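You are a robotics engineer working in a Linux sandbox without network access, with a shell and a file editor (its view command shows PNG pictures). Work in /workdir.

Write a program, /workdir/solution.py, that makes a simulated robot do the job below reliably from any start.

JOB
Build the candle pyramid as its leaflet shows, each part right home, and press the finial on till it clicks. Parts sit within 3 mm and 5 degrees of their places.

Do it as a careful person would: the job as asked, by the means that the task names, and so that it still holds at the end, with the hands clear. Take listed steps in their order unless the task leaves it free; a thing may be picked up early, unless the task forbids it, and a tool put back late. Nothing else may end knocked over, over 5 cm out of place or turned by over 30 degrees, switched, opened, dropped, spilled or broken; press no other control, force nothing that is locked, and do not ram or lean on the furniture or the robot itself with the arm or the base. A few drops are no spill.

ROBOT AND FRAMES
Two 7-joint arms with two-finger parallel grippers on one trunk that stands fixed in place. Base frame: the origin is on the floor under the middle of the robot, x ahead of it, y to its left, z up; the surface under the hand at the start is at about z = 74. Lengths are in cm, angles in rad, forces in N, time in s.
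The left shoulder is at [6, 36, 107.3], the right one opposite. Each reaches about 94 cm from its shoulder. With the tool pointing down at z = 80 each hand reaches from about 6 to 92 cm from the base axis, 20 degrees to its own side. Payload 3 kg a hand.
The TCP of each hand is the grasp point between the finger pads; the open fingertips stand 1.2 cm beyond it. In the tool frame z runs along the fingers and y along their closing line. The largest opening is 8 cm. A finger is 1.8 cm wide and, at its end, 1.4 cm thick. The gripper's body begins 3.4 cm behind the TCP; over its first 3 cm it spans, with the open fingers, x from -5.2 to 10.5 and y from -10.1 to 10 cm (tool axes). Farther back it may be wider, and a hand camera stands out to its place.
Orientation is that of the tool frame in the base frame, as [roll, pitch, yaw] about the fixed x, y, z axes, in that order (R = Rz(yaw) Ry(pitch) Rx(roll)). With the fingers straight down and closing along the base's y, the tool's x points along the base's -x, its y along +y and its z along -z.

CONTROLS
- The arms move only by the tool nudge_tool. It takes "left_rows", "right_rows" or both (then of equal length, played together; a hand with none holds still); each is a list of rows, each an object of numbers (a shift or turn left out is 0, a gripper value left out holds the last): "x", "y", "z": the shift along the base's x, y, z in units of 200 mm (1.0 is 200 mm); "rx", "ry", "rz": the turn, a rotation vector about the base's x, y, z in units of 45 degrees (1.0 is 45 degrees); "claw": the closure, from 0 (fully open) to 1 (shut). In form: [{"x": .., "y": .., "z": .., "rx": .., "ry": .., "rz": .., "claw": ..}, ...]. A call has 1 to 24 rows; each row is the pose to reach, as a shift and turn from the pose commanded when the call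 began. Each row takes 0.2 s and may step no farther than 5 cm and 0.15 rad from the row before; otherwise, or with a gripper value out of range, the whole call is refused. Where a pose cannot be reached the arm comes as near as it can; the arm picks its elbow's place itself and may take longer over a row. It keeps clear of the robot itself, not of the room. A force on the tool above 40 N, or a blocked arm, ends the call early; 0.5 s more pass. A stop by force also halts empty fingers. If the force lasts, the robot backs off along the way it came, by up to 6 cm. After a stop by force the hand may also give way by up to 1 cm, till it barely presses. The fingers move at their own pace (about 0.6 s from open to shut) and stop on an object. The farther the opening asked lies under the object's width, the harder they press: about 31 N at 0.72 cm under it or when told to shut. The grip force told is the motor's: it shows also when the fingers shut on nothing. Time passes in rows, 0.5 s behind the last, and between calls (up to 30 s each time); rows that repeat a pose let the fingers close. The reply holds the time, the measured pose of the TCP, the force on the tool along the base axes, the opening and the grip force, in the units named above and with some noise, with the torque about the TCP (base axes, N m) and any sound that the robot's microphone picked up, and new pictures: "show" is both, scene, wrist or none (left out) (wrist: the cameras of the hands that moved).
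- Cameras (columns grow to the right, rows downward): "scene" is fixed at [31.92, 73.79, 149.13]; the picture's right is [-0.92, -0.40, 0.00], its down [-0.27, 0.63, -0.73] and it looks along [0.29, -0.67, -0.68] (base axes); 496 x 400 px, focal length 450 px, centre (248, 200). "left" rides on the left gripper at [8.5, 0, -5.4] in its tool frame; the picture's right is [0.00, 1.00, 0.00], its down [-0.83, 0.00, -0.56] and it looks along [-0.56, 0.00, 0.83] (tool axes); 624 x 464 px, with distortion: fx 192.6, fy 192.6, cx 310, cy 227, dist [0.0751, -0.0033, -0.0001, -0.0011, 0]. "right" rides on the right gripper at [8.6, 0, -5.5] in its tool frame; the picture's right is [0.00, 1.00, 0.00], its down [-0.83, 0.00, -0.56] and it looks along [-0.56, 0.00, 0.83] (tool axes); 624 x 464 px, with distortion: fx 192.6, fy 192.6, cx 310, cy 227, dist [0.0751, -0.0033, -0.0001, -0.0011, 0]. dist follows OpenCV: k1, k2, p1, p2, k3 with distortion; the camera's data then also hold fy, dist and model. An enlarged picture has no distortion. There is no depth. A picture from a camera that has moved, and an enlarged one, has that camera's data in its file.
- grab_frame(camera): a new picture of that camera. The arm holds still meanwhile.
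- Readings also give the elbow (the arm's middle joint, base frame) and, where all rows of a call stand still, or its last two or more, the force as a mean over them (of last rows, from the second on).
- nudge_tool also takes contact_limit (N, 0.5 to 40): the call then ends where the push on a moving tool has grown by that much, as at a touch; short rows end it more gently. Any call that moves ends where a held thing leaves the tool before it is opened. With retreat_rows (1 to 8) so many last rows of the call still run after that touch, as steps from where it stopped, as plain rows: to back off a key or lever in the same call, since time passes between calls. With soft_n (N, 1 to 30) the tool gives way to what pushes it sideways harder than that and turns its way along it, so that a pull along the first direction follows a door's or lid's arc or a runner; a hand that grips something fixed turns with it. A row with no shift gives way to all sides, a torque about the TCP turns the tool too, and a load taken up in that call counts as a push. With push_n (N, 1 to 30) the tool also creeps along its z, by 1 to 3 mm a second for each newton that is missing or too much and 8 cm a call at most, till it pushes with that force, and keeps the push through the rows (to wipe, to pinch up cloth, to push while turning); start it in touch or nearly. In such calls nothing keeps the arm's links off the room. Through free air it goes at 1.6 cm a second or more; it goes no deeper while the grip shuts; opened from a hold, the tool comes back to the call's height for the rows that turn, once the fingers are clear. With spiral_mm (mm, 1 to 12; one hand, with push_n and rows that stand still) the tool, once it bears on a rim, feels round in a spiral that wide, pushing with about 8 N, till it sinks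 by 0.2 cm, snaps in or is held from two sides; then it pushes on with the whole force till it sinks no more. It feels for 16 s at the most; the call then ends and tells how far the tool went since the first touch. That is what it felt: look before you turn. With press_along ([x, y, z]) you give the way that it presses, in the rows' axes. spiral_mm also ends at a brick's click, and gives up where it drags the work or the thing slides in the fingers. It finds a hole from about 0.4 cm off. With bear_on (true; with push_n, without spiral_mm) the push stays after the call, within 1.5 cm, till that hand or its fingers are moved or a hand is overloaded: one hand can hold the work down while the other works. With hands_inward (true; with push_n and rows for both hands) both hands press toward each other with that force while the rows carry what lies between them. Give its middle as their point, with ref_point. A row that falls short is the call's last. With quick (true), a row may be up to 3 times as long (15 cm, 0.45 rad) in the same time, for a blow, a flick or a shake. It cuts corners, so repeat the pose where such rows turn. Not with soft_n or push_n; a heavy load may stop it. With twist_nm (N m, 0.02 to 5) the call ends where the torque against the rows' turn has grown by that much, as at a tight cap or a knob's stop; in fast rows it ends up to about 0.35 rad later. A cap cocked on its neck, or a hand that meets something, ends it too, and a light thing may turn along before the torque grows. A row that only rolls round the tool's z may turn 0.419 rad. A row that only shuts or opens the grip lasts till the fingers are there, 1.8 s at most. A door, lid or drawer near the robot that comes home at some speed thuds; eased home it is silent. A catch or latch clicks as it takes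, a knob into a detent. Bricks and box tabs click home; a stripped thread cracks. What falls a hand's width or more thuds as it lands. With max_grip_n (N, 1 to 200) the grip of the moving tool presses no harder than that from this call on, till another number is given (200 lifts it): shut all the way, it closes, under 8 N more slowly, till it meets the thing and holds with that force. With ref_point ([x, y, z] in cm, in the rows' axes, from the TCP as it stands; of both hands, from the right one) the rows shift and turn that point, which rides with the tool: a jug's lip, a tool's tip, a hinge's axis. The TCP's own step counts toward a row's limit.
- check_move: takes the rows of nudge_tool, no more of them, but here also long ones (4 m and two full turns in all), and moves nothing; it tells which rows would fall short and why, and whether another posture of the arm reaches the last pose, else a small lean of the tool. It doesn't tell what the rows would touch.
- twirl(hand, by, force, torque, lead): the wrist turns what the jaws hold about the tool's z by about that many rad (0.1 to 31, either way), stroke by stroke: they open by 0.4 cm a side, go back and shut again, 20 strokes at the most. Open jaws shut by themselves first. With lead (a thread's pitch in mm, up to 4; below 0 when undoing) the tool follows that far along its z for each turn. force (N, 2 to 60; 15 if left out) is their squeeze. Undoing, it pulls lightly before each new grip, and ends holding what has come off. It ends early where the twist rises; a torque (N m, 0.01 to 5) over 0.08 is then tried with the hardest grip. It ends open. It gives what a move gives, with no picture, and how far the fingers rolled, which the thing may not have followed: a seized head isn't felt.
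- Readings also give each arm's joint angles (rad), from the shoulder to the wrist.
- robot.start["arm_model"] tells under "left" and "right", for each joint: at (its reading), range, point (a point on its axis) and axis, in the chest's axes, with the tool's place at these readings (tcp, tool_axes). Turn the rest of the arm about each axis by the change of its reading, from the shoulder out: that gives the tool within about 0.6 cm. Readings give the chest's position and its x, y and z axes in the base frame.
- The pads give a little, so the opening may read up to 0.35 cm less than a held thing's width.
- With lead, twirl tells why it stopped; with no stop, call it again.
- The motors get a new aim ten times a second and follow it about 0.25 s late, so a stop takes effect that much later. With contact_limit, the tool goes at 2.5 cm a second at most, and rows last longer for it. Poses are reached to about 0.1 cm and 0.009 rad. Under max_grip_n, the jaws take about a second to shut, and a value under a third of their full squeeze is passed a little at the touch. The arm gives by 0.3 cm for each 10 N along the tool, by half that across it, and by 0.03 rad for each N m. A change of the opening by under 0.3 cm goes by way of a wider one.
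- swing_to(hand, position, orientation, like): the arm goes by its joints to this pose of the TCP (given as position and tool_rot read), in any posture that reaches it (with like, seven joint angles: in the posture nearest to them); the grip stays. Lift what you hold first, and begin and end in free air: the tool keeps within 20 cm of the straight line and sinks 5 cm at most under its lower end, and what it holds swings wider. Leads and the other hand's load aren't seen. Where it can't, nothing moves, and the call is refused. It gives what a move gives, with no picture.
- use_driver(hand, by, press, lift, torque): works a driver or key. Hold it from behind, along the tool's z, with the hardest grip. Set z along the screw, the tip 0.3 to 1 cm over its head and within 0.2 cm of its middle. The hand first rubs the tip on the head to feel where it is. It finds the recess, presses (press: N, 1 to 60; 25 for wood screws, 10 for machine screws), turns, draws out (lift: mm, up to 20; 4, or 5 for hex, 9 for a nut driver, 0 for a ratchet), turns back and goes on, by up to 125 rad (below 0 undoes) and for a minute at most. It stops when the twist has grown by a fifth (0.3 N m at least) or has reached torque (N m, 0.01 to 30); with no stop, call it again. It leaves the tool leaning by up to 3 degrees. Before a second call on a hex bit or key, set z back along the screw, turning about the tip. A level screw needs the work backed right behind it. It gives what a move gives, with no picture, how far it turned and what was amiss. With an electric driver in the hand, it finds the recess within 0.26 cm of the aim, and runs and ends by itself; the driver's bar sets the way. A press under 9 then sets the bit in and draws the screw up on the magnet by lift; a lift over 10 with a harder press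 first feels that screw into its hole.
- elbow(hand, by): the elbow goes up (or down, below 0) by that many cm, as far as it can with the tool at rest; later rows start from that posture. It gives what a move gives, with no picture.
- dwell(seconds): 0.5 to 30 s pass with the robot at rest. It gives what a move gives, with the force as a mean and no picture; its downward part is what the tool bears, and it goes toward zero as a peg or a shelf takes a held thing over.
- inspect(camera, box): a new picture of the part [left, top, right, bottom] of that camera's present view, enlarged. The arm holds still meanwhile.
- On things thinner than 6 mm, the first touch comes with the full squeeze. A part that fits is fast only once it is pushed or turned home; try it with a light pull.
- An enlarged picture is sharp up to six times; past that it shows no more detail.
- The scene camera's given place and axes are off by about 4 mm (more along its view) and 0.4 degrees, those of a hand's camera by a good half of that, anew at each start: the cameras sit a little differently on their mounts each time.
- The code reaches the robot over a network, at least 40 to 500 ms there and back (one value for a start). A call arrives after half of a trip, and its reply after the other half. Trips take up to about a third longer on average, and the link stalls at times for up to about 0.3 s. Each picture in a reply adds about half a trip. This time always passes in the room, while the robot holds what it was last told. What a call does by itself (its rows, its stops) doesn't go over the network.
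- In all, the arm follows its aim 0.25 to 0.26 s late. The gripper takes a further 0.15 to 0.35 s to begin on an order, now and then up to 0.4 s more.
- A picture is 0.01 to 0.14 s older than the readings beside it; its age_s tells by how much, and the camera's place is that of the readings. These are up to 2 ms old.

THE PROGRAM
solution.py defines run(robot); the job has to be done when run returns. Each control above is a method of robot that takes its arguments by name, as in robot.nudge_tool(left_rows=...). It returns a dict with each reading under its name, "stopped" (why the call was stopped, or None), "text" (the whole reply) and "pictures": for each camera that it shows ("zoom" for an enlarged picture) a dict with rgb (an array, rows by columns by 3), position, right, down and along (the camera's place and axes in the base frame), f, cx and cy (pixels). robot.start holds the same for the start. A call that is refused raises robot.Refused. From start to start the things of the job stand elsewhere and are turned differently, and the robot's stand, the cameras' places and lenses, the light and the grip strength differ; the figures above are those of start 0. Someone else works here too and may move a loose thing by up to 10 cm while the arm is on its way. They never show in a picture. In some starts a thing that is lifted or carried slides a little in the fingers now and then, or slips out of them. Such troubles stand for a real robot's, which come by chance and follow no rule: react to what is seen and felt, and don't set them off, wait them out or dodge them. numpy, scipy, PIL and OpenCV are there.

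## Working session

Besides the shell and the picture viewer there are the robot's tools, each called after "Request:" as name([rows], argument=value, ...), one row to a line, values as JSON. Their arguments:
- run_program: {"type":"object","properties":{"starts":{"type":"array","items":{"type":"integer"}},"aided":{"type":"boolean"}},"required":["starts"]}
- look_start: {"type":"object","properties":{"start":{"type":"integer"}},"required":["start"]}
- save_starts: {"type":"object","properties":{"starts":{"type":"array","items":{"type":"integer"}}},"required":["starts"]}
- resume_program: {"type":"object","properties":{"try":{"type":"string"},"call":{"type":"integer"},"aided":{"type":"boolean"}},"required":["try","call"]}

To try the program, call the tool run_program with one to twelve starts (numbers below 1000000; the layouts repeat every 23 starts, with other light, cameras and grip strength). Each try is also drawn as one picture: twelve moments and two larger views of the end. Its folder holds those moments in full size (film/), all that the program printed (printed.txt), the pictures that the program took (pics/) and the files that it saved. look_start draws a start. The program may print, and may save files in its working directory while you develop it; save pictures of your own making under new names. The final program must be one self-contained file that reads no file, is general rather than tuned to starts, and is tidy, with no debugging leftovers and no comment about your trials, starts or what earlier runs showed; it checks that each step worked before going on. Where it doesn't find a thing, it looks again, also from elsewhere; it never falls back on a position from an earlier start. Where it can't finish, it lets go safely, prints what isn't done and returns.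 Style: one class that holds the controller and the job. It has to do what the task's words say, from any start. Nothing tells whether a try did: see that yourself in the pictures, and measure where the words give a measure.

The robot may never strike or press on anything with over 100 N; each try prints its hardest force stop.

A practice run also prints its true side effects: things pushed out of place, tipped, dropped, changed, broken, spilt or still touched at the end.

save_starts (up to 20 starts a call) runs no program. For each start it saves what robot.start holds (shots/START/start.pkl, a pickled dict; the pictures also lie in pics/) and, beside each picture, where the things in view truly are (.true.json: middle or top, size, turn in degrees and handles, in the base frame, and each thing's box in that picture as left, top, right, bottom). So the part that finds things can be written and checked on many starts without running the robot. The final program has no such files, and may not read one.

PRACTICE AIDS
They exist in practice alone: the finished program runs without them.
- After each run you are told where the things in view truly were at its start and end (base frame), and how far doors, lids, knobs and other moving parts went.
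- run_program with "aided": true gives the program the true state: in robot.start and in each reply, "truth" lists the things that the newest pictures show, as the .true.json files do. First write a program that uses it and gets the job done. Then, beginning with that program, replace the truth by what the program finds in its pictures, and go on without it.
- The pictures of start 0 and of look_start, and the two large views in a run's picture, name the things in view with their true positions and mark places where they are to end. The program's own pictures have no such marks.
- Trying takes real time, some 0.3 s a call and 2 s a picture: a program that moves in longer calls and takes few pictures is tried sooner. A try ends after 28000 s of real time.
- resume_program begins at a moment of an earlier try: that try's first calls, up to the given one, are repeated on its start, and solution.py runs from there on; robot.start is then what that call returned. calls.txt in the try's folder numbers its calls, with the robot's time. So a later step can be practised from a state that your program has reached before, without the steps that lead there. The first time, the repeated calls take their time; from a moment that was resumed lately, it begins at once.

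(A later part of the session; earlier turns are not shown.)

```bash
cd /workdir && cat src/80_builder.py src/84_moves.py
```

```text
# ---------------------------------------------------------------- the controller and the job
# How far a fit may shift (cm) and turn (rad) a thing.
FLAT, LOOSE = (1, 1, .05, .003, .003, .1), (.5, .5, .2, .1, .1, .2)
SEATED, HELD = (.2, .2, .05, .015, .015, .06), (.3, .1, .3, .03, .15, .03)
FOUND, SURE = 0.3, 0.55     # the score of a fit that counts, and of one that needs no second search
HIDDEN = 0.5                # the share of one full view below which a thing counts as hidden
EASY, HANDY = 11, 6         # the cost of a move, and of taking a part, that needs no alternative
REGRIP, AWKWARD = 6, 7      # the cost of laying a part down on the way, and of a grip that does not suit its lie
TURNING = 2.5               # the cost of turning the turntable
DRAW = 3.8                  # how far (cm) the vanes' tray may be drawn nearer
MOST_MOVES, MOST_SETBACKS, MOST_TURNS = 120, 14, 2
# The tries at setting a part in: how far (cm) beside its seat as measured, and how wide (mm) it feels round.
PROBES = [((0, 0), 0)] * 3 + [(beside, 0) for beside in circle(0.14, 4)] + [((0, 0), 3), ((0, 0), 5)]
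TOUCH = 5                   # the force (N) that ends a careful move
SQUEEZE = 0.55              # by how much (cm) the opening asked of the jaws lies under a held part's width


class Builder:
    """Moves the arms, keeps track of the things on the table and builds the pyramid."""

    def __init__(self, robot):
        self.robot = robot
        self.arms = [make_arm(name, robot.start) for name in ('left', 'right')]
        self.things, self.surveys, self.moves, self.turns = [], 0, 0, 0
        self.calibrated = self.drawn = self.clicked = False
        self.ground, self.table = TABLE_HEIGHT, np.ones(MAP_SHAPE, bool)
        self.clutter = np.full(MAP_SHAPE, TABLE_HEIGHT + 20, np.float32)
        self.read(robot.start)

    # ------------------------------------------------------------ what is known
    def other(self, arm):
        return self.arms[arm is self.arms[0]]

    def all_of(self, *kinds):
        return [thing for thing in self.things if any(thing.kind is kind for kind in kinds)]

    def loose(self, *kinds):
        return [thing for thing in self.all_of(*kinds) if thing.seat is None]

    def riders(self, carrier):
        return [thing for thing in self.things if thing.kind.carrier is carrier.kind and thing.seat is not None]

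    def carrier(self, kind):
        return self.all_of(kind.carrier)[0]

    def holder(self, thing):
        return next((arm for arm in self.arms if arm.load is thing), None)

    def centre(self):
        return self.all_of(BASE)[0].place[:3, 3]

    def bodies(self, *without):
        return [(thing.kind.shape, thing.place) for thing in self.things if not any(thing is w for w in without)]

    def heights(self, *without):
        """The height map of all that isn't held."""
        return np.maximum(self.clutter, height_map(self.bodies(*without, *[a.load for a in self.arms]), self.ground))

    def room(self, *without):
        return make_room(self.heights(*without))

    # ------------------------------------------------------------ moving
    def read(self, reply):
        for sound in re.findall('snap|click|pop', reply.get('text', '').partition('heard:')[2]):
            self.clicked = sound != 'pop'
        for arm in self.arms:
            arm.reading = tool_pose(arm.name, reply)
            arm.tool = shifted(arm.reading, arm.bias + arm.shift)
            arm.joints, arm.opening = np.array(reply[f'{arm.name}_joint angles']), reply[f'{arm.name}_width']
            arm.slack = reply[f'{arm.name}_gripper_force'] < 3 or arm.opening < 0.3
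            if arm.load:
                arm.load.place = arm.tool @ inverse(arm.grip.tool)
        return reply

    def command(self, arm, steps, opening=None, **options):
        """One call with rows of a shift (cm) and a turn (rad) each; notices when a held part comes loose."""
        claw = {} if opening is None else {'claw': 1 - opening / FULL_OPENING}
        steps = steps / np.repeat([20, np.pi / 4], 3)
        rows = [dict(zip(('x', 'y', 'z', 'rx', 'ry', 'rz'), step), **claw) for step in steps.tolist()]
        reply = self.read(self.robot.nudge_tool(**{f'{arm.name}_rows': rows}, **options))
        for hand in self.arms:
            if hand.load and (hand.slack or 'left the tool' in str(reply['stopped'])):
                self.secure(hand)
        return reply

    def secure(self, arm):
        """Shuts the jaws further on a part that has come loose in them, if it is still there."""
        thing, arm.load = arm.load, None
        self.stay(arm, 2, max(arm.opening - SQUEEZE, 0))
        if arm.slack:
            self.forget(thing)
            raise RuntimeError(f'the {thing.kind.name} slipped out of the fingers')
        arm.load = thing

    def stay(self, arm, rows, opening=None, **options):
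        return self.command(arm, np.zeros((rows, 6)), opening, **options)

    def nudge(self, arm, poses, opening=None, **options):
        """Leads the tool through the poses in one call. The arm lands a little off at random, so only half of
        its last small miss is made up for."""
        steps = np.c_[poses[:, :3, 3] - arm.tool[:3, 3] + arm.play, turn_of(poses @ inverse(arm.tool))]
        reply = self.command(arm, steps, opening, **options)
        miss = arm.tool[:3, 3] - poses[-1, :3, 3]
        arm.play = 0.5 * miss * (length(miss) < 0.2 and not reply['stopped'])
        return reply

    def follow(self, arm, poses, opening=None, **options):
        """Leads the tool through any number of poses, or up to a touch that was asked for; tells whether it could."""
        skip = 1
        while len(poses):
            poses = np.concatenate([paced(np.array([arm.tool, poses[0]]), 4.5), poses[1:]])
            rows = poses[:24]
            if self.nudge(arm, rows, opening, **options)['stopped']:
                if 'contact_limit' in options:
                    return True
                raise RuntimeError(f'the {arm.name} arm was stopped on its way')
            misses = length(rows[:, :3, 3] - arm.tool[:3, 3]) + 10 * turn_between(rows, arm.tool)
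            if misses[-1] < 2.5:
                poses = poses[24:]
            elif skip > 4:
                return False
            else:
                poses, skip = poses[min(misses.argmin() + 1 + skip, len(poses) - 1):], 2 * skip
        return True

    def move(self, arm, target, pace, **options):
        if not self.follow(arm, paced(np.array([arm.tool, target]), pace), **options):
            raise RuntimeError(f'the {arm.name} arm fell short of its aim')

    def feel(self, arm, target, pace=0.5):
        """Moves the tool towards the target till it touches something; tells how far (cm) it stays short."""
        self.move(arm, target, pace, contact_limit=TOUCH)
        return length(arm.tool[:3, 3] - target[:3, 3])

    def balls(self, arm):
        return all_balls(arm, arm.tool[None], arm.joints[None])

    def travel(self, arm, target, opening=None, ask_way=True):
        """Takes the tool over the things to the target, or to as near above it as leaves room all round; where
        it doesn't get there, the other arm makes way."""
        room, other = self.room(), self.other(arm)
        points = np.vstack([finger_skin(max(arm.opening, opening or 0)), BODY_SKIN])
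        if arm.load:
            points = np.vstack([points, moved(inverse(arm.grip.tool), skin(arm.load.kind.shape, 0.8))])
        ways = []
        for path in routes(arm, target, points, room, low=bool(arm.load)):
            joints, strain = solve_arm(arm, path)
            balls = all_balls(arm, path, joints)
            gaps = ball_gaps(balls, self.balls(other))
            blocked = gaps.min() < min(1.5, gaps[0] - 0.5)
            cost = length(np.diff(path[:, :3, 3], axis=0)).sum() / 15 + np.minimum(strain, 30).mean() + 4 * blocked
            cost += np.sum(headroom(room.arm[1], balls[:, len(HAND_BALLS):]) < 0)
            cost += np.sum(headroom(room.travel, spread_over(path, points)) < -1)
            if arm.load:
                spots = path[:, :3, 3]
                cost += np.mean(spots[:, 2]) / 3 + 8 * np.mean(~height_at(self.table, spots))
                cost += 8 * np.mean(length((spots - self.centre())[:, :2]) < 13)
            ways.append(Record(cost=cost, path=path, blocked=blocked))
        way = min(ways, key=cost_of)
        poses = paced(np.concatenate([[arm.tool], way.path]), 2.6 if arm.load else 3.5)
        arrived = not (way.blocked and ask_way) and self.follow(arm, poses, opening)
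        self.straighten(arm, headroom(room.travel, moved(arm.tool, points)))
        if not arrived:
            if not ask_way:
                raise RuntimeError(f'the {arm.name} arm fell short of its aim')
            self.park(other)
            self.travel(arm, target, opening, False)

    def straighten(self, arm, clearance):
        """Brings the arm back to the posture that its moves are planned for, if it has strayed from it."""
        (joints,), (strain,) = solve_arm(arm, arm.reading[None])
        stray = np.abs(joints - arm.joints)[:3].max()
        if strain < np.inf and stray > 0.3:
            if clearance > 4 + 6 * stray and not arm.load:
                self.read(self.robot.swing_to(
                    hand=arm.name, position=arm.reading[:3, 3].tolist(), like=joints.tolist(),
                    orientation=Rotation.from_matrix(arm.reading[:3, :3]).as_euler('xyz').tolist()))
            else:
                self.read(self.robot.elbow(hand=arm.name, by=30))

    def park(self, arm):
        self.travel(arm, pointing((46, 42 * arm.side, self.ground + 32)), ask_way=False)

    # ------------------------------------------------------------ looking
    def snap(self, arm, point, radius):
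        """An enlarged picture of the ball round the point from the arm's camera."""
        lens = arm.lens
        local = moved(inverse(arm.tool @ lens.mount), point)
        depth = max(local[2], 1)
        rays = np.clip(local[:2] / depth + np.outer([-1, 1], lens.size / lens.size[1] * radius / depth), -1.6, 1.6)
        squares = np.square(rays.mean(0)).sum()
        corners = lens.centre + lens.f * rays * (1 + lens.dist[0] * squares + lens.dist[1] * squares ** 2)
        half = np.maximum(np.ptp(corners, axis=0), lens.size / 6) / 2
        box = np.clip(corners.mean(0), 20, lens.size - 20) + np.outer([-1, 1], half)
        reply = self.robot.inspect(camera=arm.name, box=np.clip(box, 0, lens.size).astype(int).ravel().tolist())
        picture = reply['pictures']['zoom']
        view = Record(arm=arm, reading=arm.reading, given=camera_pose(picture), f=picture['f'],
                      centre=np.array([picture['cx'], picture['cy']]), codes=None, ridges=None, surface=None,
                      image=cv2.GaussianBlur(np.uint8(picture['rgb']), (0, 0), 0.8),
                      hands=[body for a in self.arms for body in hand_bodies(a.tool, a.opening)])
        view.place = shifted(view.given @ arm.correction, arm.shift)
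        mark_known([view], [])
        return view

    def snap_both(self, point, radius):
        return [self.snap(arm, point, radius) for arm in self.arms]

    def sound(self, point):
        """A picture from above the point that also holds, from a second one beside it, the heights that it shows."""
        arm = self.arms[bool(point[1] < 0)]
        self.travel(arm, pointing((*point[:2], self.ground + 26)))
        view = self.snap(arm, point, 16)
        self.move(arm, shifted(arm.tool, (0, -5 * arm.side, 0)), 2.5)
        view.surface = surface_heights(view, self.snap(arm, point, 16), self.ground)
        return view

    def overview(self):
        """Pictures of the whole table from above; each survey takes them from other places."""
        views, swerve = [], (0, -0.9, 0.9)[self.surveys % 3]
        self.surveys += 1
        for arm in self.arms:
            for x, y in (54, 16), (80, 14), (78, 42), (54, 46):
                spot = np.array([x + 3 * swerve, y * arm.side - 4 * swerve, self.ground])
                self.travel(arm, pointing(spot + 33 * UP, swerve * arm.side), None if arm.load else FULL_OPENING)
                views.append(self.snap(arm, spot + 3 * UP, 22))
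        return views

    def side_views(self, height, radius):
        """Pictures from four sides of the ball at that height over the base."""
        point = self.centre() + height * UP
        views, eyes = [], [point + UP]
        for arm in self.arms * 2:
            self.take_post(arm, point, eyes, self.balls(self.other(arm)))
            views.append(self.snap(arm, point, radius))
            eyes.append(views[-1].place[:3, 3])
        return views

    def take_post(self, arm, point, eyes, keep_off, sights=np.zeros((0, 3)), bodies=()):
        """Brings the arm's camera to where it sees the point across the other eyes' lines of sight, with little
        of the sights hidden by the bodies, and stays clear of the balls; tells whether there is such a place."""
        room, points = self.room(), np.vstack([finger_skin(FULL_OPENING), BODY_SKIN])
        tools = np.concatenate([[arm.tool], viewpoints(point, (25, 34, 44), (20, 34, 50))])
        joints, costs = solve_arm(arm, tools)
        balls, cameras = all_balls(arm, tools, joints), tools @ arm.lens.mount
        gaps, lines = ball_gaps(balls, keep_off), point - cameras[:, :3, 3]
        rays = np.einsum('ni,nij->nj', unit(lines), cameras[:, :3, :3])
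        costs += 4 * ((unit(lines) @ unit(point - np.array(eyes)).T) ** 4).sum(1) + length(lines) / 15
        costs += 3 * np.square(np.maximum(0, 1 - gaps / 14)) + 0.25 * np.abs(joints - arm.joints).max(1)
        costs[1:] += 0.7
        costs[(gaps < 3) | (rays[:, 2] < 0.72) | (rays[:, 1] > 0.1) | (rays[:, 1] < -0.55)
              | (headroom(room.travel, spread_over(tools, points)) < 0)
              | (headroom(room.arm[1], balls[:, len(HAND_BALLS):]) < 0)] = np.inf
        best, least = None, np.inf
        for k in np.argsort(costs)[:40]:
            if costs[k] < least:
                cost = costs[k] + 5 * hidden(sights, cameras[k, :3, 3], bodies).sum() / max(len(sights), 1)
                best, least = (k, cost) if cost < least else (best, least)
        if best:
            self.travel(arm, tools[best], FULL_OPENING)
        return best is not None

    # ------------------------------------------------------------ choosing the next move
    def free_seats(self, kind):
        return [seat for seat in range(len(kind.seats)) if all(thing.seat != seat for thing in self.all_of(kind))]

    def seat_places(self, kind):
        """The poses of the free seats, once their carrier stands in its place."""
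        carriers = [thing for thing in self.all_of(kind.carrier) if thing.kind is BASE or thing.seat is not None]
        return [carrier.place @ kind.seats[seat] for carrier in carriers for seat in self.free_seats(kind)]

    def slot_places(self, kind):
        return [tray.place @ slot for tray in self.all_of(kind.tray) for slot in kind.slots]

    def stands_fast(self, thing):
        """Whether the part sits in a seat or a rack, where the jaws must not turn it."""
        return thing.seat is not None or any(length((slot - thing.place)[:3, 3]) < 0.6
                                             for slot in self.slot_places(thing.kind))

    def takings(self, thing, heights):
        """The part's grips in batches, each with the cost, aspect and skew of taking it by arm and grip."""
        kind, holder, fast = thing.kind, self.holder(thing), self.stands_fast(thing)
        if holder:
            costs = np.where([[arm is holder] for arm in self.arms], 0, np.inf)
            yield Record(grips=[holder.grip], costs=costs, aspects=np.zeros((2, 1), int), skews=np.zeros((2, 1)))
            return
        own = height_map([(kind.shape, thing.place)], 0)
        if np.sum((own > 0) & (heights > own + 1)) > 40:
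            return
        room = make_room(heights)
        ways = [Record(cost=0, room=room, most=ALIKE if fast else np.inf, skew=0.0)]
        if kind is VANE and not fast:
            around = make_room(np.maximum(heights, own))
            ways += [Record(cost=AWKWARD * np.sqrt(abs(skew)), room=around, most=np.inf, skew=skew)
                     for skew in free_skews(kind, thing.place, heights)]
        for first in range(0, len(grips_of(kind)), 8):
            grips = grips_of(kind)[first:first + 8]
            costs = np.full((2, len(grips)), np.inf)
            aspects, skews = np.zeros(costs.shape, int), np.zeros(costs.shape)
            for way in ways:
                if costs.min() > way.cost + 2:
                    cost, aspect = handling(self.arms, way.room, kind, [thing.place], grips, way.most, way.skew)
                    cost, aspect = cost[:, 0] + way.cost, aspect[:, 0]
                    better = cost < costs
                    costs[better], aspects[better], skews[better] = cost[better], aspect[better], way.skew
            yield Record(grips=grips, costs=costs + [grip.cost for grip in grips], aspects=aspects, skews=skews)

    def take_cost(self, thing, without=(), extra=()):
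        """The cost of taking the part, were some things gone and some bodies added."""
        cost = np.inf
        for batch in self.takings(thing, np.maximum(self.heights(thing, *without), height_map(extra, self.ground))):
            cost = min(cost, batch.costs.min())
            if cost < max(HANDY, batch.grips[-1].cost):
                break
        return cost

    def best_move(self, thing, heights, places, onward=0.0, seats=None):
        """The cheapest arm and grip to take the part to one of the places, each with the cost that is still to
        come there; a held part keeps its grip."""
        kind, room, best = thing.kind, make_room(heights), Record(cost=np.inf)
        for batch in self.takings(thing, heights) if len(places) else ():
            if batch.costs.min() < best.cost:
                puts, put = handling(self.arms, room, kind, places, batch.grips, 0 if seats else np.inf)
                costs = batch.costs[:, None] + puts + np.reshape(onward, (-1, 1))
                a, p, g = np.unravel_index(costs.argmin(), costs.shape)
                if costs[a, p, g] < best.cost:
                    best = Record(cost=costs[a, p, g], thing=thing, arm=self.arms[a], grip=batch.grips[g],
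                                  aspect=kind.aspects[batch.aspects[a, g]], skew=batch.skews[a, g],
                                  rest=places[p], goal=places[p] @ kind.aspects[put[a, p, g]], seat=seats and seats[p])
            if batch.grips[-1].cost + 1.5 > best.cost:
                break
        return best

    def move_home(self, thing):
        kind, arm = thing.kind, self.holder(thing)
        places = [] if arm and is_wedged(arm) else self.seat_places(kind)
        move = self.best_move(thing, self.heights(thing), places, seats=self.free_seats(kind))
        return Record(**vars(move), aside=False)

    def move_aside(self, thing, due=False):
        """A move to an open spot; for a part that is due, to where another grip can take it home."""
        kind, heights = thing.kind, self.heights(thing)
        room, places = make_room(heights), resting_places(thing, heights, self.table, self.centre())
        if not places:
            return Record(cost=np.inf)
        grips = [grip for grip in grips_of(kind) if grip.cost < 3.5]
        places, ends = np.array(places), np.array([righted(kind, place) for place in places])
        rocking = turn_between(ends, places)
        puts = handling(self.arms, room, kind, places, grips)[0]
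        regrips = handling(self.arms, room, kind, ends, grips)[0] if rocking.max() > 0.1 else puts
        regrips = regrips + [grip.cost for grip in grips]
        onward = np.array([[3 * abs(grip.tool[2, 0]) for grip in grips]])
        if due:
            onward = handling(self.arms, room, kind, self.seat_places(kind), grips, 0)[0].min(1)
        on_tip = (places[:, 2, 0] < -0.7) & (kind is VANE)
        for _ in range(3):
            values = REGRIP + AWKWARD * rocking + (regrips + onward[:, None]).min((0, 2))
            values[on_tip] = values[~on_tip].min() + 2 * AWKWARD
            onward = np.minimum(onward, (puts + values[:, None]).min(1))
        return Record(**vars(self.best_move(thing, heights, places, values)), aside=not due)

    def move_on(self, things):
        """The cheapest move that brings one of the parts home or, if that is hard, to where it is gripped anew."""
        best = Record(cost=np.inf)
        for plan, thing in itertools.product((self.move_home, lambda t: self.move_aside(t, due=True)), things):
            if best.cost > EASY and self.take_cost(thing) < best.cost:
                best = min(best, plan(thing), key=cost_of)
        return best

    def shoving(self, thing, grip, places, onward):
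        """The cheapest arm and aspect to lead a thing through the places with that grip."""
        tools = places[::5, None] @ thing.kind.aspects @ grip.tool
        costs = onward + reach_costs(self.arms, self.room(thing), tools, thing.kind.opening).max(1)
        a, k = np.unravel_index(costs.argmin(), costs.shape)
        return Record(cost=costs[a, k], thing=thing, arm=self.arms[a], grip=grip, aspect=thing.kind.aspects[k],
                      skew=0.0, places=places)

    def turning(self, figures):
        """The turn of the turntable by its shaft that best helps one of the figures home."""
        thing, best = self.all_of(TURNTABLE)[0], Record(cost=np.inf)
        for angle in np.radians([45, -45, 90, -90, 135, -135]):
            places = np.array([thing.place @ spin(share * angle) for share in np.linspace(0, 1, 26)])
            self.relocate(thing, places[-1])
            onward = self.move_on(figures).cost + TURNING + 0.2 * abs(angle)
            self.relocate(thing, places[0])
            best = min(best, self.shoving(thing, grips_of(TURNTABLE)[0], places, onward), key=cost_of)
        return best

    def drawing(self, things):
        """The move that draws the vanes' tray nearer by its rack, if one of the parts is on it; it is made once."""
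        for tray in self.all_of(VANE_TRAY):
            if not self.drawn and any(lies_on(thing, tray) for thing in things):
                way = -DRAW * np.sign(tray.place[0, 0]) * tray.place[:3, 0]
                places = np.array([shifted(tray.place, share * way) for share in np.linspace(0, 1, 16)])
                return self.shoving(tray, RACK_GRIP, places, AWKWARD)
        return Record(cost=np.inf)

    def clearing(self, thing):
        """A move that takes away one of the parts that shut this one in."""
        if self.take_cost(thing) < np.inf:
            return Record(cost=np.inf)
        middle, number = moved(thing.place, thing.kind.shape.middle), thing.kind.number
        near = [t for t in self.all_of(*STEPS) if t is not thing
                and (t.seat is None or t.kind.number == number and t.kind is not VANE)]
        near = sorted(near, key=lambda t: length((moved(t.place, t.kind.shape.hull) - middle)[:, :2]).min())[:8]
        for count in 1, 2, 3:
            for blockers in itertools.combinations(near[:9 - count], count):
                if self.take_cost(thing, blockers) < np.inf:
                    return min(map(self.move_aside, blockers), key=cost_of)
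        return Record(cost=np.inf)

    def next_move(self, kinds):
        """The next move towards seating a part of those kinds; the parts nearest to the pyramid go first, and
        a part that the seated one would shut in is taken out of the way before."""
        def distance(thing):
            return length((moved(thing.place, thing.kind.mark) - self.centre())[:2])

        held = [arm.load for arm in self.arms if arm.load]
        things = held or sorted(self.loose(*kinds), key=distance)
        if not things:
            raise RuntimeError(f'no {kinds[0].name} is in sight')
        if held and (held[0].aside or held[0].kind.number != kinds[0].number):
            return self.move_aside(held[0])
        best = self.move_on(things)
        if held:
            return best
        if best.cost > HANDY and kinds[0].number == TREE.number and self.turns < MOST_TURNS:
            turning = self.turning(things)
            if turning.cost < best.cost:
                return turning
        if best.cost == np.inf:
            return min(self.drawing(things), *map(self.clearing, things), key=cost_of)
        loose = self.loose(*STEPS)
        for thing in loose if best.seat is not None else ():
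            if thing is not best.thing and not thing.aside and distance(thing) < 42:
                later = self.take_cost(thing, loose, [(best.thing.kind.shape, best.goal)])
                if later > HANDY and later > self.take_cost(thing, loose) + 2:
                    clearing = min(self.move_aside(thing), self.clearing(thing), key=cost_of)
                    if clearing.cost < np.inf:
                        return clearing
        return best
```

```bash
cd /workdir && cat src/20_parts.py src/25_maps.py dev/t_find.py dev/trace.py
```

```text
# ---------------------------------------------------------------- the things of the job
PALE, OAK, WALNUT, CHERRY, RED, FIR, BRASS, WHITE, FELT, TABLE, PAPER, STEEL = range(12)
ACROSS_X = pose(turn=np.full(3, 2 * np.pi / 3 / np.sqrt(3)))    # draws a (y, z) outline out along x
ACROSS_Y = pose(turn=(np.pi / 2, 0, 0))                         # draws an (x, z) outline out along y
BASE_TOP, DISC_TOP, SHAFT_TOP, HUB_TOP, TRAY_TOP = 2.19, 0.77, 14.08, 1.8, 0.9
CUPS = [(x, y, BASE_TOP) for x in (-5.53, 5.53) for y in (-6.59, 6.59)]
PEGS = [spin(k * 2 * np.pi / 3) @ pose((4, 0, DISC_TOP)) for k in range(3)]
SOCKETS = [spin(k * np.pi / 3) @ pose((2, 0, HUB_TOP)) for k in range(6)]
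SQUARE = np.array(rectangle(-0.36, 0.36, -0.36, 0.36))


def turned(material, *profile, place=np.eye(4), step=0.2):
    """A lathed solid with flat ends, from its profile as radius, height, radius, height, ..."""
    corners = np.reshape(profile, (-1, 2))
    return lathe(material, np.vstack([corners[0] * (0, 1), corners, corners[-1] * (0, 1)]), place, step)


def bore(radius, bottom, top, x=0.0):
    return prism(WALNUT, circle(radius, 12), bottom, top, pose((x, 0, 0)), hollow=True)


def base_shape():
    angles = np.arange(96) * np.pi / 48
    rim = polar(10.3 + 0.55 * np.abs(np.cos(8 * angles)), angles)[:, :2]
    cups = [turned(BRASS, 1.48, 0, 1.48, .17, .93, .17, .93, 1.45, .98, 1.45, .98, 1.6, .725, 1.6, .725, .2,
                   place=pose(cup)) for cup in CUPS]
    return make_shape(prism(WALNUT, rim, 0, .72, step=.35), turned(WALNUT, 10.3, .7, 10.3, BASE_TOP, step=.35), *cups,
                      turned(BRASS, 1.2, 0, 1.2, .19, .39, .19, .39, 2.88, .29, 2.98, place=pose((0, 0, BASE_TOP))),
                      bore(.52, .8, BASE_TOP, -7.8), bore(.52, .8, BASE_TOP, 7.8))


def turntable_shape():
    return make_shape(turned(PALE, 5.79, 0, 5.79, DISC_TOP, step=.25),
                      turned(PALE, 1.29, DISC_TOP, 1.1, 1.12, 1.1, 3.39, .6, 4, .6, SHAFT_TOP),
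                      turned(BRASS, .328, SHAFT_TOP, .328, 16.89, .25, 16.97), bore(.43, 0, 3),
                      *[turned(PALE, .3, 0, .3, 1.04, .22, 1.12, place=peg) for peg in PEGS])


def pillar_shape():
    half = np.reshape([.38, 0, .484, .12, .484, 1.34, .885, 1.34, .885, 2.15, .57, 2.43, .85, 2.79, .6, 3.25, .85, 5,
                       .896, 6.845], (-1, 2))
    return make_shape(turned(CHERRY, *half, *(half[-2::-1] * (1, -1) + (0, 13.69))))


def bar_shape():
    end, middle = polar(1.6, np.linspace(-2.29, 2.29, 17)) + (7.81, 0, 0), polar(1.8, np.linspace(.73, 2.41, 8))
    half = np.vstack([end, middle])[:, :2]
    return make_shape(prism(WALNUT, np.vstack([half, -half]), 0, 1.38),
                      bore(.553, 0, 1.38, -7.81), bore(.7, 0, 1.38), bore(.553, 0, 1.38, 7.81))


def vane_shape():
    half = np.reshape([3.2, .55, 7.37, 2, 8.4, 2.18, 9.05, 2.01, 9.66, 1.69, 10.24, .98], (-1, 2))
    blade = np.vstack([half * (1, -1), (10.47, 0), half[::-1]])
    return make_shape(block(PALE, (-.54, 3.27), (-.58, .58), (0, 1.15), step=.15),
                      block(PALE, (-.33, .33), (-.33, .33), (-1.29, .05), step=.12),
                      prism(PALE, blade, -.115, .115, pose((0, 0, .57), (np.pi / 6, 0, 0))))


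def tray_shape(*racks):
    return make_shape(block(FELT, (-16, 16), (-12.5, 12.5), (0, TRAY_TOP), step=.45),
                      *[block(OAK, x, y, (TRAY_TOP - .05, top), step=.3) for x, y, top in racks])


def make_kind(name, shape, period, mark, material, rests=(), count=1):
    """period: the turn about z after which it looks the same (0 if round); mark: a point within its main
    material; rests: the (roll, pitch) in degrees in which it can lie, apart from upright."""
    rests = [pose(turn=Rotation.from_euler('xy', rest, degrees=True).as_rotvec()) for rest in [(0, 0), *rests]]
    return Record(name=name, shape=shape, period=period, mark=np.array(mark, float), material=material, rests=rests,
                  count=count, key=None, tray=None, slots=[], carrier=None)


def detail(shape, inside):
    """The part of a shape whose points pass a test."""
    edges, faces = inside(shape.edges[:, 0]), inside(shape.faces[:, 0])
    return Record(edges=shape.edges[edges], crease=shape.crease[edges], faces=shape.faces[faces],
                  materials=shape.materials[faces], middle=shape.middle, radius=shape.radius)


BASE = make_kind('base', base_shape(), np.pi, (0, 8, BASE_TOP), WALNUT)
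TURNTABLE = make_kind('turntable', turntable_shape(), 2 * np.pi / 3, (-3, 0, DISC_TOP), PALE, [(0, 108)])
TREE = make_kind('fir tree', make_shape(
    turned(PALE, 1.1, 0, 1.1, 1.58), bore(.35, 0, 1),
    turned(FIR, 1.49, 1.58, .7, 2.88, 1.195, 2.88, .5, 4.18, .84, 4.18, .04, 5.99)), 0, (0, 0, 2.6), FIR,
    [(0, 103)])
TOADSTOOL = make_kind('toadstool', make_shape(
    turned(WHITE, 1.1, 0, 1.1, 1.42, .95, 1.45, .72, 3.08), bore(.35, 0, 1),
    turned(RED, 1.445, 3.08, 1.39, 3.56, 1.14, 4.05, .85, 4.3, .45, 4.5)), 0, (0, 0, 3.6), RED, [(0, 84)])
ACORN = make_kind('acorn', make_shape(
    turned(WALNUT, 1.1, 0, 1.1, 1.38, .72, 1.4, 1.38, 2.16, 1.37, 2.82), bore(.35, 0, 1),
    turned(CHERRY, 1.22, 2.82, 1.23, 3.89, .785, 4.56, .1, 5.25)), 0, (0, 0, 3.7), CHERRY, [(0, 91)])
CANDLE = make_kind('candle', make_shape(turned(RED, .6, 0, .694, .09, .694, 5.75, .15, 6.5)), 0, (0, 0, 3), RED,
                   [(0, 90)], 4)
PILLAR = make_kind('pillar', pillar_shape(), 0, (0, 0, 6.85), CHERRY, [(0, 90)], 2)
BAR = make_kind('bridge bar', bar_shape(), np.pi, (3.5, 0, .7), WALNUT, [(90, 0)])
HUB = make_kind('hub', make_shape(
    turned(CHERRY, 2.895, 0, 2.895, HUB_TOP), bore(.374, 0, HUB_TOP),
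    *[prism(CHERRY, SQUARE, -1.4, 0, socket, .12, hollow=True) for socket in SOCKETS]), np.pi / 3, (0, 0, .9), CHERRY,
    [(0, 90)])
VANE = make_kind('vane', vane_shape(), 2 * np.pi, (7.6, 0, .57), PALE, [(-37, 8), (-80, -6), (155, 4), (102, -6)], 6)
FINIAL = make_kind('finial', make_shape(
    turned(WALNUT, 1.1, 0, 1.09, .43, .8, .7, 1.11, 1.5, 1.08, 2.41, .68, 2.88, .18, 3.41), bore(.39, 0, 1)), 0,
    (0, 0, 1.7), WALNUT, [(0, 90)])
CANDLE_TRAY = make_kind('candle tray', tray_shape(((10.5, 13.5), (-11, 11), 2.4), ((-3, 7.5), (-9.5, -6.5), 2.4)),
                        2 * np.pi, (0, 0, TRAY_TOP), FELT)
VANE_TRAY = make_kind('vane tray', tray_shape(((-15, 15), (8.8, 11.2), 2.72)), 2 * np.pi, (0, 0, TRAY_TOP), FELT)
LEAFLET = make_kind('leaflet', make_shape(
    prism(PAPER, [(0, 0), (19.8, 0), (12.5, 27.3), (-.2, .5)], -21, 21, ACROSS_Y, .6)), 2 * np.pi, (1, 0, 4), PAPER)

# What tells how a thing is turned, and where the racks hold parts.
TURNTABLE.key = detail(TURNTABLE.shape, lambda p: (np.abs(length(p[:, :2]) - 4) < .4) & (p[:, 2] > DISC_TOP / 2))
HUB.key = detail(HUB.shape, lambda p: (np.abs(length(p[:, :2]) - 2) < .6) & (p[:, 2] > HUB_TOP / 2))
for tray in CANDLE_TRAY, VANE_TRAY:
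    tray.key = detail(tray.shape, lambda p: p[:, 2] > TRAY_TOP + .3)
CANDLE.tray, CANDLE.slots = CANDLE_TRAY, [pose((12, 5.5 * k - 8.25, TRAY_TOP)) for k in range(4)]
PILLAR.tray, PILLAR.slots = CANDLE_TRAY, [pose((x, -8, 1.05)) for x in (-.45, 5.55)]
VANE.tray = VANE_TRAY
VANE.slots = [pose((5.2 * k - 13, 10, 2.74), (0, 0, -np.pi / 2)) @ pose(turn=(0, .05, 0)) for k in range(6)]


# ---------------------------------------------------------------- height maps of the table
TABLE_HEIGHT = 74.0
MAP_ORIGIN, MAP_CELL, MAP_SHAPE = np.array([20.0, -75.0]), 0.25, (400, 640)
MAP_SPOTS = (MAP_ORIGIN + MAP_CELL * np.moveaxis(np.indices(MAP_SHAPE), 0, -1)).astype(np.float32)


def cells_of(points):
    return tuple(np.clip((points[..., k] - MAP_ORIGIN[k]) / MAP_CELL + 0.5, 0, MAP_SHAPE[k] - 1).astype(np.int32)
                 for k in (0, 1))


def height_at(heights, points):
    return heights[cells_of(points)]


def disc(radius):
    span = np.arange(-int(radius / MAP_CELL + 0.5), int(radius / MAP_CELL + 0.5) + 1) * MAP_CELL
    return np.uint8(np.hypot(span, span[:, None]) <= radius + MAP_CELL / 2)


def height_map(bodies, ground, ceiling=np.inf):
    """The top of the bodies over each cell, leaving out the solids that reach above the ceiling."""
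    heights = np.full(MAP_SHAPE, -np.inf, np.float32)
    for shape, place in bodies:
        for solid in shape.solids:
            points = moved(place, np.vstack([solid.faces[:, 0], solid.edges[:, 0]]))
            if points[:, 2].max() < ceiling:
                np.maximum.at(heights, cells_of(points), points[:, 2])
    return np.maximum(cv2.morphologyEx(np.maximum(heights, 0), cv2.MORPH_CLOSE, np.ones((5, 5))), ground)


"""t_find.py RUN stock# kind x y : replays the search for a missing kind; shows views near (x,y)"""
exec(open('/workdir/dev/rp.py').read().split("if __name__")[0])
r=sys.argv[1]; d=records(r)[int(sys.argv[2])]; kind=KINDS[sys.argv[3]]; p=np.array([float(sys.argv[4]),float(sys.argv[5]),76]); b,vs=restore(r,d)
_ff=b.free_fit; seen=[]
def ff(k,s,v,o):
    f=_ff(k,s,v,o)
    if k is kind: print('   ',show(s),'->',show(f.place),'%.2f q%.2f sh%.1f'%(f.score,f.quality,f.shown)); seen.append(f)
    return f
b.free_fit=ff; t=time.time(); b.take_stock(vs); print('missing',b.missing(kind),'%.0fs'%(time.time()-t))
ims=[]
for v in vs:
    u,dep=pixels_of(v,p)
    if in_picture(v,u,20):
        im=draw(v,[(kind.shape,f.place) for f in seen if length(f.place[:3,3]-p)<14 and f.place[2,3]<85],1); h=int(11*v.f/dep); x,y=u.astype(int); ims.append(im[max(0,y-h):y+h,max(0,x-h):x+h])
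sheet(ims[:8],4,w=400)


import pickle, time, traceback, warnings
warnings.filterwarnings('ignore',message='Gimbal')
LIMIT=2400
class Cut(BaseException): pass
_register=register
def register(view,*a):
    old=view.place; _register(view,*a); _B[0].log('   reg',np.round((view.place-old)[:3,3],2))
_B=[]
def _show(T): return '(%.2f %.2f %.2f | %.1f %.1f %.1f)'%(*T[:3,3],*np.degrees(Rotation.from_matrix(T[:3,:3]).as_euler('xyz')))
_judged=judged_fit; _FITS=[]
def judged_fit(*a,**k):
    f=_judged(*a,**k); _FITS.append(f); return f
class Traced(Builder):
    def __init__(s,robot):
        s.f=open('log.txt','w'); s.d=open('fits.pkl','wb'); s.t=0; s.n=0; s.calls=0; s.fits=0; s.brief=[]; s.quiet=False; super().__init__(robot)
    def log(s,*a): print('%6.1f c%d'%(s.t,s.calls),*a,file=s.f,flush=True)
    def read(s,r):
        s.t=r['t']; s.calls+=r is not s.robot.start; return super().read(r)
    def attempt(s,action,*a):
        if s.t>LIMIT: raise Cut('time')
        def logged():
            try: action(*a)
            except Exception as e:
                s.log('SETBACK',repr(e)[:200], '' if isinstance(e,RuntimeError) else traceback.format_exc()); s.stuck=getattr(s,'stuck',[])+[sum(t.seat is not None for t in s.things)]
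                if len(s.stuck)>3 and s.stuck[-1]<=s.stuck[-4]: raise Cut('stuck')
                raise
        return super().attempt(logged)
    def advance(s):
        if s.t>LIMIT: raise Cut('time')
        super().advance()
    def straighten(s,arm,c):
        old=arm.joints; n=s.calls; super().straighten(arm,c)
        if s.calls>n: s.log('   straighten',arm.name,'%.1f'%c,np.round(old,1),np.round(arm.joints,1))
    def clings(s,arm,thing):
        r=super().clings(arm,thing)
        if r: s.log('  CLINGS',thing.kind.name)
        return r
    def sound(s,p): s.log('  sound',np.round(p)); return super().sound(p)
    def find_spin(s,thing,views):
        old=thing.place; super().find_spin(thing,views); s.log('  spin',thing.kind.name,'%.1f'%np.degrees(wrapped(heading(thing.place)-heading(old))))
    def secure(s,a): s.log('  SECURE',a.load.kind.name,a.opening); super().secure(a); s.log('  SECURE held',a.opening)
    def command(s,arm,steps,opening=None,**o):
        rob=s.robot; s.last=None
        class Spy:
            def nudge_tool(_,**k): s.last=rob.nudge_tool(**k); return s.last
            def __getattr__(_,n): return getattr(rob,n)
        s.robot=Spy()
        try: return super().command(arm,steps,opening,**o)
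        finally:
            s.robot=rob; r=s.last
            if r:
                extra=[l[:200] for l in r['text'].split('\n') if l.strip() and not l.startswith(('left_','right_','chest','t:','left joints','right joints','stops so far'))]
                extra=['TOUCH'+l[14:18] if 'as much as was asked' in l else l for l in extra]
                if extra or (o and set(o)!={'contact_limit'}) or (opening and len(steps)==2 and not steps.any()): s.log('   cmd',arm.name[0],len(steps),o,_show(arm.tool),'F',r[arm.name+'_force'],'w',arm.opening,r[arm.name+'_gripper_force'],*extra)
    def snap(s,*a):
        v=super().snap(*a); v.index=s.n; s.n+=1; s.calls+=1; return v
    def state(s): return dict(things=[(t.kind.name,t.place,t.seat) for t in s.things],ground=s.ground,arms=[dict(tool=a.tool,opening=a.opening,joints=a.joints,tone=a.tone,correction=a.correction,shift=a.shift,bias=a.bias,load=[k for k,t in enumerate(s.things) if t is a.load],grip=a.grip and (a.grip.tool,a.grip.width)) for a in s.arms])
    def dump(s,what,views,**k):
        pickle.dump(dict(what=what,t=s.t,**s.state(),views=[dict(index=v.index,arm=v.arm.name,place=v.place,given=v.given,reading=v.reading,f=v.f,centre=v.centre,hands=[(0 if h is FINGER else 1 if h is PALM else 2,p) for h,p in v.hands]) for v in views],**k),s.d); s.d.flush(); s.fits+=1
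    def refit(s,thing,views,about=None):
        s.dump('refit',views,thing=[k for k,t in enumerate(s.things) if t is thing][0],about=about); old=thing.place; _FITS.clear(); ok=super().refit(thing,views,about)
        s.log('  fit#%d'%(s.fits-1),thing.kind.name,'held' if s.holder(thing) else 'loose' if thing.seat is None else 'seated','OK' if ok else 'FAILED',['%.2f/%.2f'%(f.score,f.quality) for f in _FITS],'sh %.1f'%_FITS[0].shown,'d',np.round(thing.place[:3,3]-old[:3,3],2),np.round(np.degrees(turn_of(thing.place@inverse(old))),1),_show(thing.place))
        return ok
    def take_stock(s,views):
        s.dump('stock',views); super().take_stock(views); s.log('stock#%d'%(s.fits-1),'missing',[k.name for k in (BASE,VANE_TRAY,CANDLE_TRAY,LEAFLET,*STEPS) if s.missing(k)])
    def survey(s):
        s.log('SURVEY'); super().survey()
        for t in s.things: s.log('    ',t.kind.name,t.seat,_show(t.place))
        for a in s.arms: s.log('    cal',_show(a.correction),np.round(a.shift,2),np.round(a.bias,2))
        pickle.dump(dict(things=[(t.kind.name,t.place) for t in s.things],seats=[t.seat for t in s.things],clutter=s.clutter,table=s.table),open('lay%d.pkl'%s.surveys,'wb'))
    def act(s,name,m):
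        s.log(name.upper(),m.thing.kind.name,m.arm.name,'cost %.1f'%m.cost,'seat',m.seat,'aside' if m.aside else '','grip',_show(m.grip.tool),'skew %.2f'%m.skew,'asp',_show(m.aspect)[16:],'goal',_show(m.goal),'cpu %.0f'%time.process_time())
        try: getattr(Builder,name)(s,m)
        except Exception as e: s.log('TROUBLE',repr(e)); raise
    def shove(s,m): s.log('TURN',m.thing.kind.name,m.arm.name,'%.0f cost %.1f'%(np.degrees(turn_of(m.places[-1]@inverse(m.places[0]))[2]),m.cost)); super().shove(m)
    def set_down(s,a): s.log('SET_DOWN',a.load.kind.name); super().set_down(a)
    def review(s,*a): s.log('REVIEW'); super().review(*a)
    def fetch(s,m): s.act('fetch',m)
    def seat(s,m): s.act('seat',m)
    def lay_down(s,m): s.act('lay_down',m)
    def note_seat(s,thing,*a):
        old=thing.place; was=thing.seat; super().note_seat(thing,*a)
        if was is None and thing.seat is None and length((old[:3,3]-s.centre())[:2])>12: return
        if not a or thing.seat is None and was is not None: s.log('  NOTE',thing.kind.name,thing.seat,'off',np.round(old[:3,3]-thing.place[:3,3],2),'%.1f deg'%np.degrees(turn_between(old,thing.place)))
    def bring(s,arm,place,*a):
        r=super().bring(arm,place,*a)
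        s.log('   bring',a,'rest',np.round((arm.load.place-place)[:3,3],2),'%.1f deg'%np.degrees(turn_between(arm.load.place,place))); return r
    def take_post(s,arm,point,*a):
        ok=super().take_post(arm,point,*a); s.log('   post',arm.name,ok,np.round((arm.tool@arm.lens.mount)[:3,3]-point),np.round(arm.joints,1)); return ok
    def travel(s,arm,target,*a,**k):
        super().travel(arm,target,*a,**k); s.log('   travel',arm.name,_show(arm.tool),np.round(arm.joints,1),'planned',np.round(solve_arm(arm,arm.tool[None])[0][0],1))
def run(robot):
    b=Traced(robot); _B.append(b)
    try: b.build()
    except Cut as e: print('CUT',e)
    except Exception: print(traceback.format_exc()[-400:]); b.log(traceback.format_exc())
    print('t %.0f cpu %.0f'%(b.t,time.process_time()))
```

```bash
cd /workdir && cat dev/rp.py && export OMP_NUM_THREADS=1 && (python dev/t_find.py 026_128 258 vane 61 26 && cp /tmp/a.png /tmp/a128.png; python dev/t_find.py 026_123 186 vane 52 9 && cp /tmp/a.png /tmp/a123.png); nproc; free -g
```

```text
exec(open('/workdir/dev/load.py').read())
KINDS={k.name:k for k in [BASE,VANE_TRAY,CANDLE_TRAY,LEAFLET]+STEPS}
def rundir(r): return r if '/' in r else sorted(glob.glob('/workdir/runs/*_start%s'%r if '_' not in r else '/workdir/runs/%s_start%s'%tuple(r.split('_'))))[-1]
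def records(r):
    f=open(rundir(r)+'/fits.pkl','rb'); o=[]
    while True:
        try: o.append(pickle.load(f))
        except Exception: return o
_st=pickle.load(open('/workdir/shots/0/start.pkl','rb'))
def restore(r,d):
    """builder + views as they were at record d"""
    b=Builder(Record(start=_st)); pics=sorted(glob.glob(rundir(r)+'/pics/*_zoom.png'),key=lambda p:int(os.path.basename(p).split('_')[0]))
    b.things=[Record(kind=KINDS[n],place=p,seat=s,aside=False) for n,p,s in d['things']]; b.ground=d['ground']
    for a,x in zip(b.arms,d['arms']):
        vars(a).update({k:x[k] for k in('tool','opening','joints','tone','correction','shift','bias')}); a.load=b.things[x['load'][0]] if x['load'] else None
        a.grip=x['grip'] and Record(tool=x['grip'][0],width=x['grip'][1],cost=0)
    vs=[Record(arm=b.arms[v['arm']=='right'],reading=v['reading'],given=v['given'],place=v['place'],f=v['f'],centre=v['centre'],codes=None,ridges=None,surface=None,index=v['index'],
        image=cv2.GaussianBlur(cv2.imread(pics[v['index']])[:,:,::-1].copy(),(0,0),.8),hands=[((FINGER,PALM,FITTINGS)[k],p) for k,p in v['hands']]) for v in d['views']]
    mark_known(vs,[]); l=sorted(glob.glob(rundir(r)+'/lay*.pkl'))
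    if l: x=pickle.load(open(l[0],'rb')); b.clutter=x['clutter']; b.table=x['table']
    return b,vs
if __name__=='__main__':
    r=sys.argv[1]; R=records(r); ims=[]
    for n in map(int,sys.argv[2:]):
        d=R[n]; b,vs=restore(r,d); t=b.things[d['thing']]; old=t.place; ok=b.refit(t,vs,d['about']); print(n,t.kind.name,ok,show(old),show(t.place))
        if len(vs)>3: vs=sorted(vs,key=lambda v:-v.f/pixels_of(v,old[:3,3])[1]*in_picture(v,pixels_of(v,old[:3,3])[0]))[:2]
        for v in vs:
            im=draw(v,[(t.kind.shape,old)],1,b.bodies(t),(0,0,255)); im=draw(v,[(t.kind.shape,t.place)],1,b.bodies(t),(255,255,0),im); cv2.putText(im,'%d %s'%(n,t.kind.name),(3,20),0,.7,(0,255,255),2); ims.append(im)
    sheet(ims,min(4,len(ims)) if len(ims)>6 else min(3,len(ims)),w=468 if len(ims)>6 else 624)
    (50.72 -22.62 76.74 | -0.0 2.9 -89.5) -> (50.98 -22.87 76.43 | -0.3 -0.3 -90.7) 0.01 q0.13 sh1.7
    (55.92 -22.57 76.74 | -0.0 2.9 -89.5) -> (56.09 -22.73 76.75 | 2.6 3.0 -89.5) 0.01 q0.10 sh1.9
    (61.12 -22.53 76.74 | -0.0 2.9 -89.5) -> (61.16 -22.74 76.70 | 1.8 2.3 -92.3) 0.01 q0.10 sh3.6
    (66.32 -22.48 76.74 | -0.0 2.9 -89.5) -> (66.30 -22.52 77.22 | -0.6 7.7 -90.2) 0.00 q0.07 sh3.5
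    (71.52 -22.43 76.74 | -0.0 2.9 -89.5) -> (71.35 -22.65 76.71 | -2.2 2.8 -90.2) 0.00 q0.07 sh3.7
    (76.72 -22.39 76.74 | -0.0 2.9 -89.5) -> (76.98 -22.58 76.72 | 2.5 2.5 -90.7) 0.01 q0.18 sh3.9
    (67.00 -2.27 92.24 | 0.0 0.0 44.9) -> (67.45 -2.96 92.44 | -5.3 2.5 49.3) 0.09 q0.23 sh2.5
    (110.33 -47.31 75.18 | -42.3 6.6 53.5) -> (110.33 -47.31 75.18 | -42.3 6.6 53.5) 0.00 q0.00 sh0.0
    (115.78 -39.87 75.34 | -7.8 -14.5 -123.1) -> (115.78 -39.87 75.34 | -7.8 -14.5 -123.1) 0.00 q0.00 sh0.0
    (77.70 -63.92 75.33 | -11.3 -4.2 -15.8) -> (77.55 -63.81 75.35 | -16.0 -3.0 -16.9) 0.16 q0.17 sh3.1
    (77.30 -67.09 76.42 | -87.7 4.0 -6.8) -> (77.36 -67.07 76.20 | -87.0 1.2 -6.3) 0.14 q0.14 sh4.0
missing 1 6s
    (51.02 -12.62 76.59 | -0.0 2.9 -89.9) -> (51.15 -12.93 76.32 | 1.3 0.5 -89.7) 0.01 q0.13 sh4.2
    (56.22 -12.62 76.59 | -0.0 2.9 -89.9) -> (56.42 -12.95 76.37 | 3.3 0.8 -92.3) 0.01 q0.09 sh4.9
    (61.42 -12.61 76.59 | -0.0 2.9 -89.9) -> (61.14 -12.98 76.54 | -2.6 2.4 -88.6) 0.01 q0.07 sh4.7
    (66.62 -12.60 76.58 | -0.0 2.9 -89.9) -> (66.34 -12.93 76.46 | -0.7 1.6 -86.3) 0.01 q0.07 sh4.9
    (71.82 -12.60 76.58 | -0.0 2.9 -89.9) -> (72.00 -12.89 76.45 | -2.0 3.1 -92.0) 0.03 q0.17 sh5.2
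    (77.02 -12.59 76.58 | -0.0 2.9 -89.9) -> (77.11 -12.88 76.36 | -0.9 0.8 -88.8) 0.05 q0.15 sh5.3
    (60.24 5.94 92.17 | -0.0 0.0 2.3) -> (60.14 6.16 92.09 | 3.9 0.6 1.1) 0.05 q0.18 sh3.2
    (59.17 7.63 92.17 | 0.0 0.0 62.3) -> (59.13 7.78 92.27 | 0.0 1.3 64.0) 0.02 q0.13 sh2.8
    (57.17 7.55 92.17 | 0.0 0.0 122.3) -> (57.01 7.55 92.36 | 1.5 1.6 123.3) 0.05 q0.17 sh3.0
    (56.24 5.78 92.17 | 0.0 -0.0 -177.7) -> (56.54 5.32 91.97 | 5.1 -0.8 179.9) 0.04 q0.14 sh3.7
    (57.31 4.09 92.17 | -0.0 -0.0 -117.7) -> (57.81 3.94 92.10 | -1.4 -1.1 -122.5) 0.05 q0.11 sh2.8
    (62.48 -65.70 75.10 | -119.3 -21.7 102.7) -> (62.55 -65.96 75.12 | -121.2 -21.8 102.4) 0.19 q0.20 sh1.0
    (76.16 -57.58 74.70 | -91.2 -23.0 171.6) -> (76.13 -57.51 74.60 | -92.1 -23.9 171.2) 0.11 q0.13 sh1.9
    (61.95 -63.83 79.60 | 163.4 28.6 104.5) -> (61.89 -63.51 79.72 | 161.4 32.2 105.2) 0.17 q0.20 sh2.4
    (76.62 -59.21 75.29 | -9.2 -16.0 175.9) -> (76.44 -59.22 75.05 | -9.0 -18.3 175.2) 0.12 q0.13 sh1.9
missing 1 6s
1
               total        used        free      shared  buff/cache   available
Mem:               3           0           3           0           0           3
Swap:              0           0           0
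```

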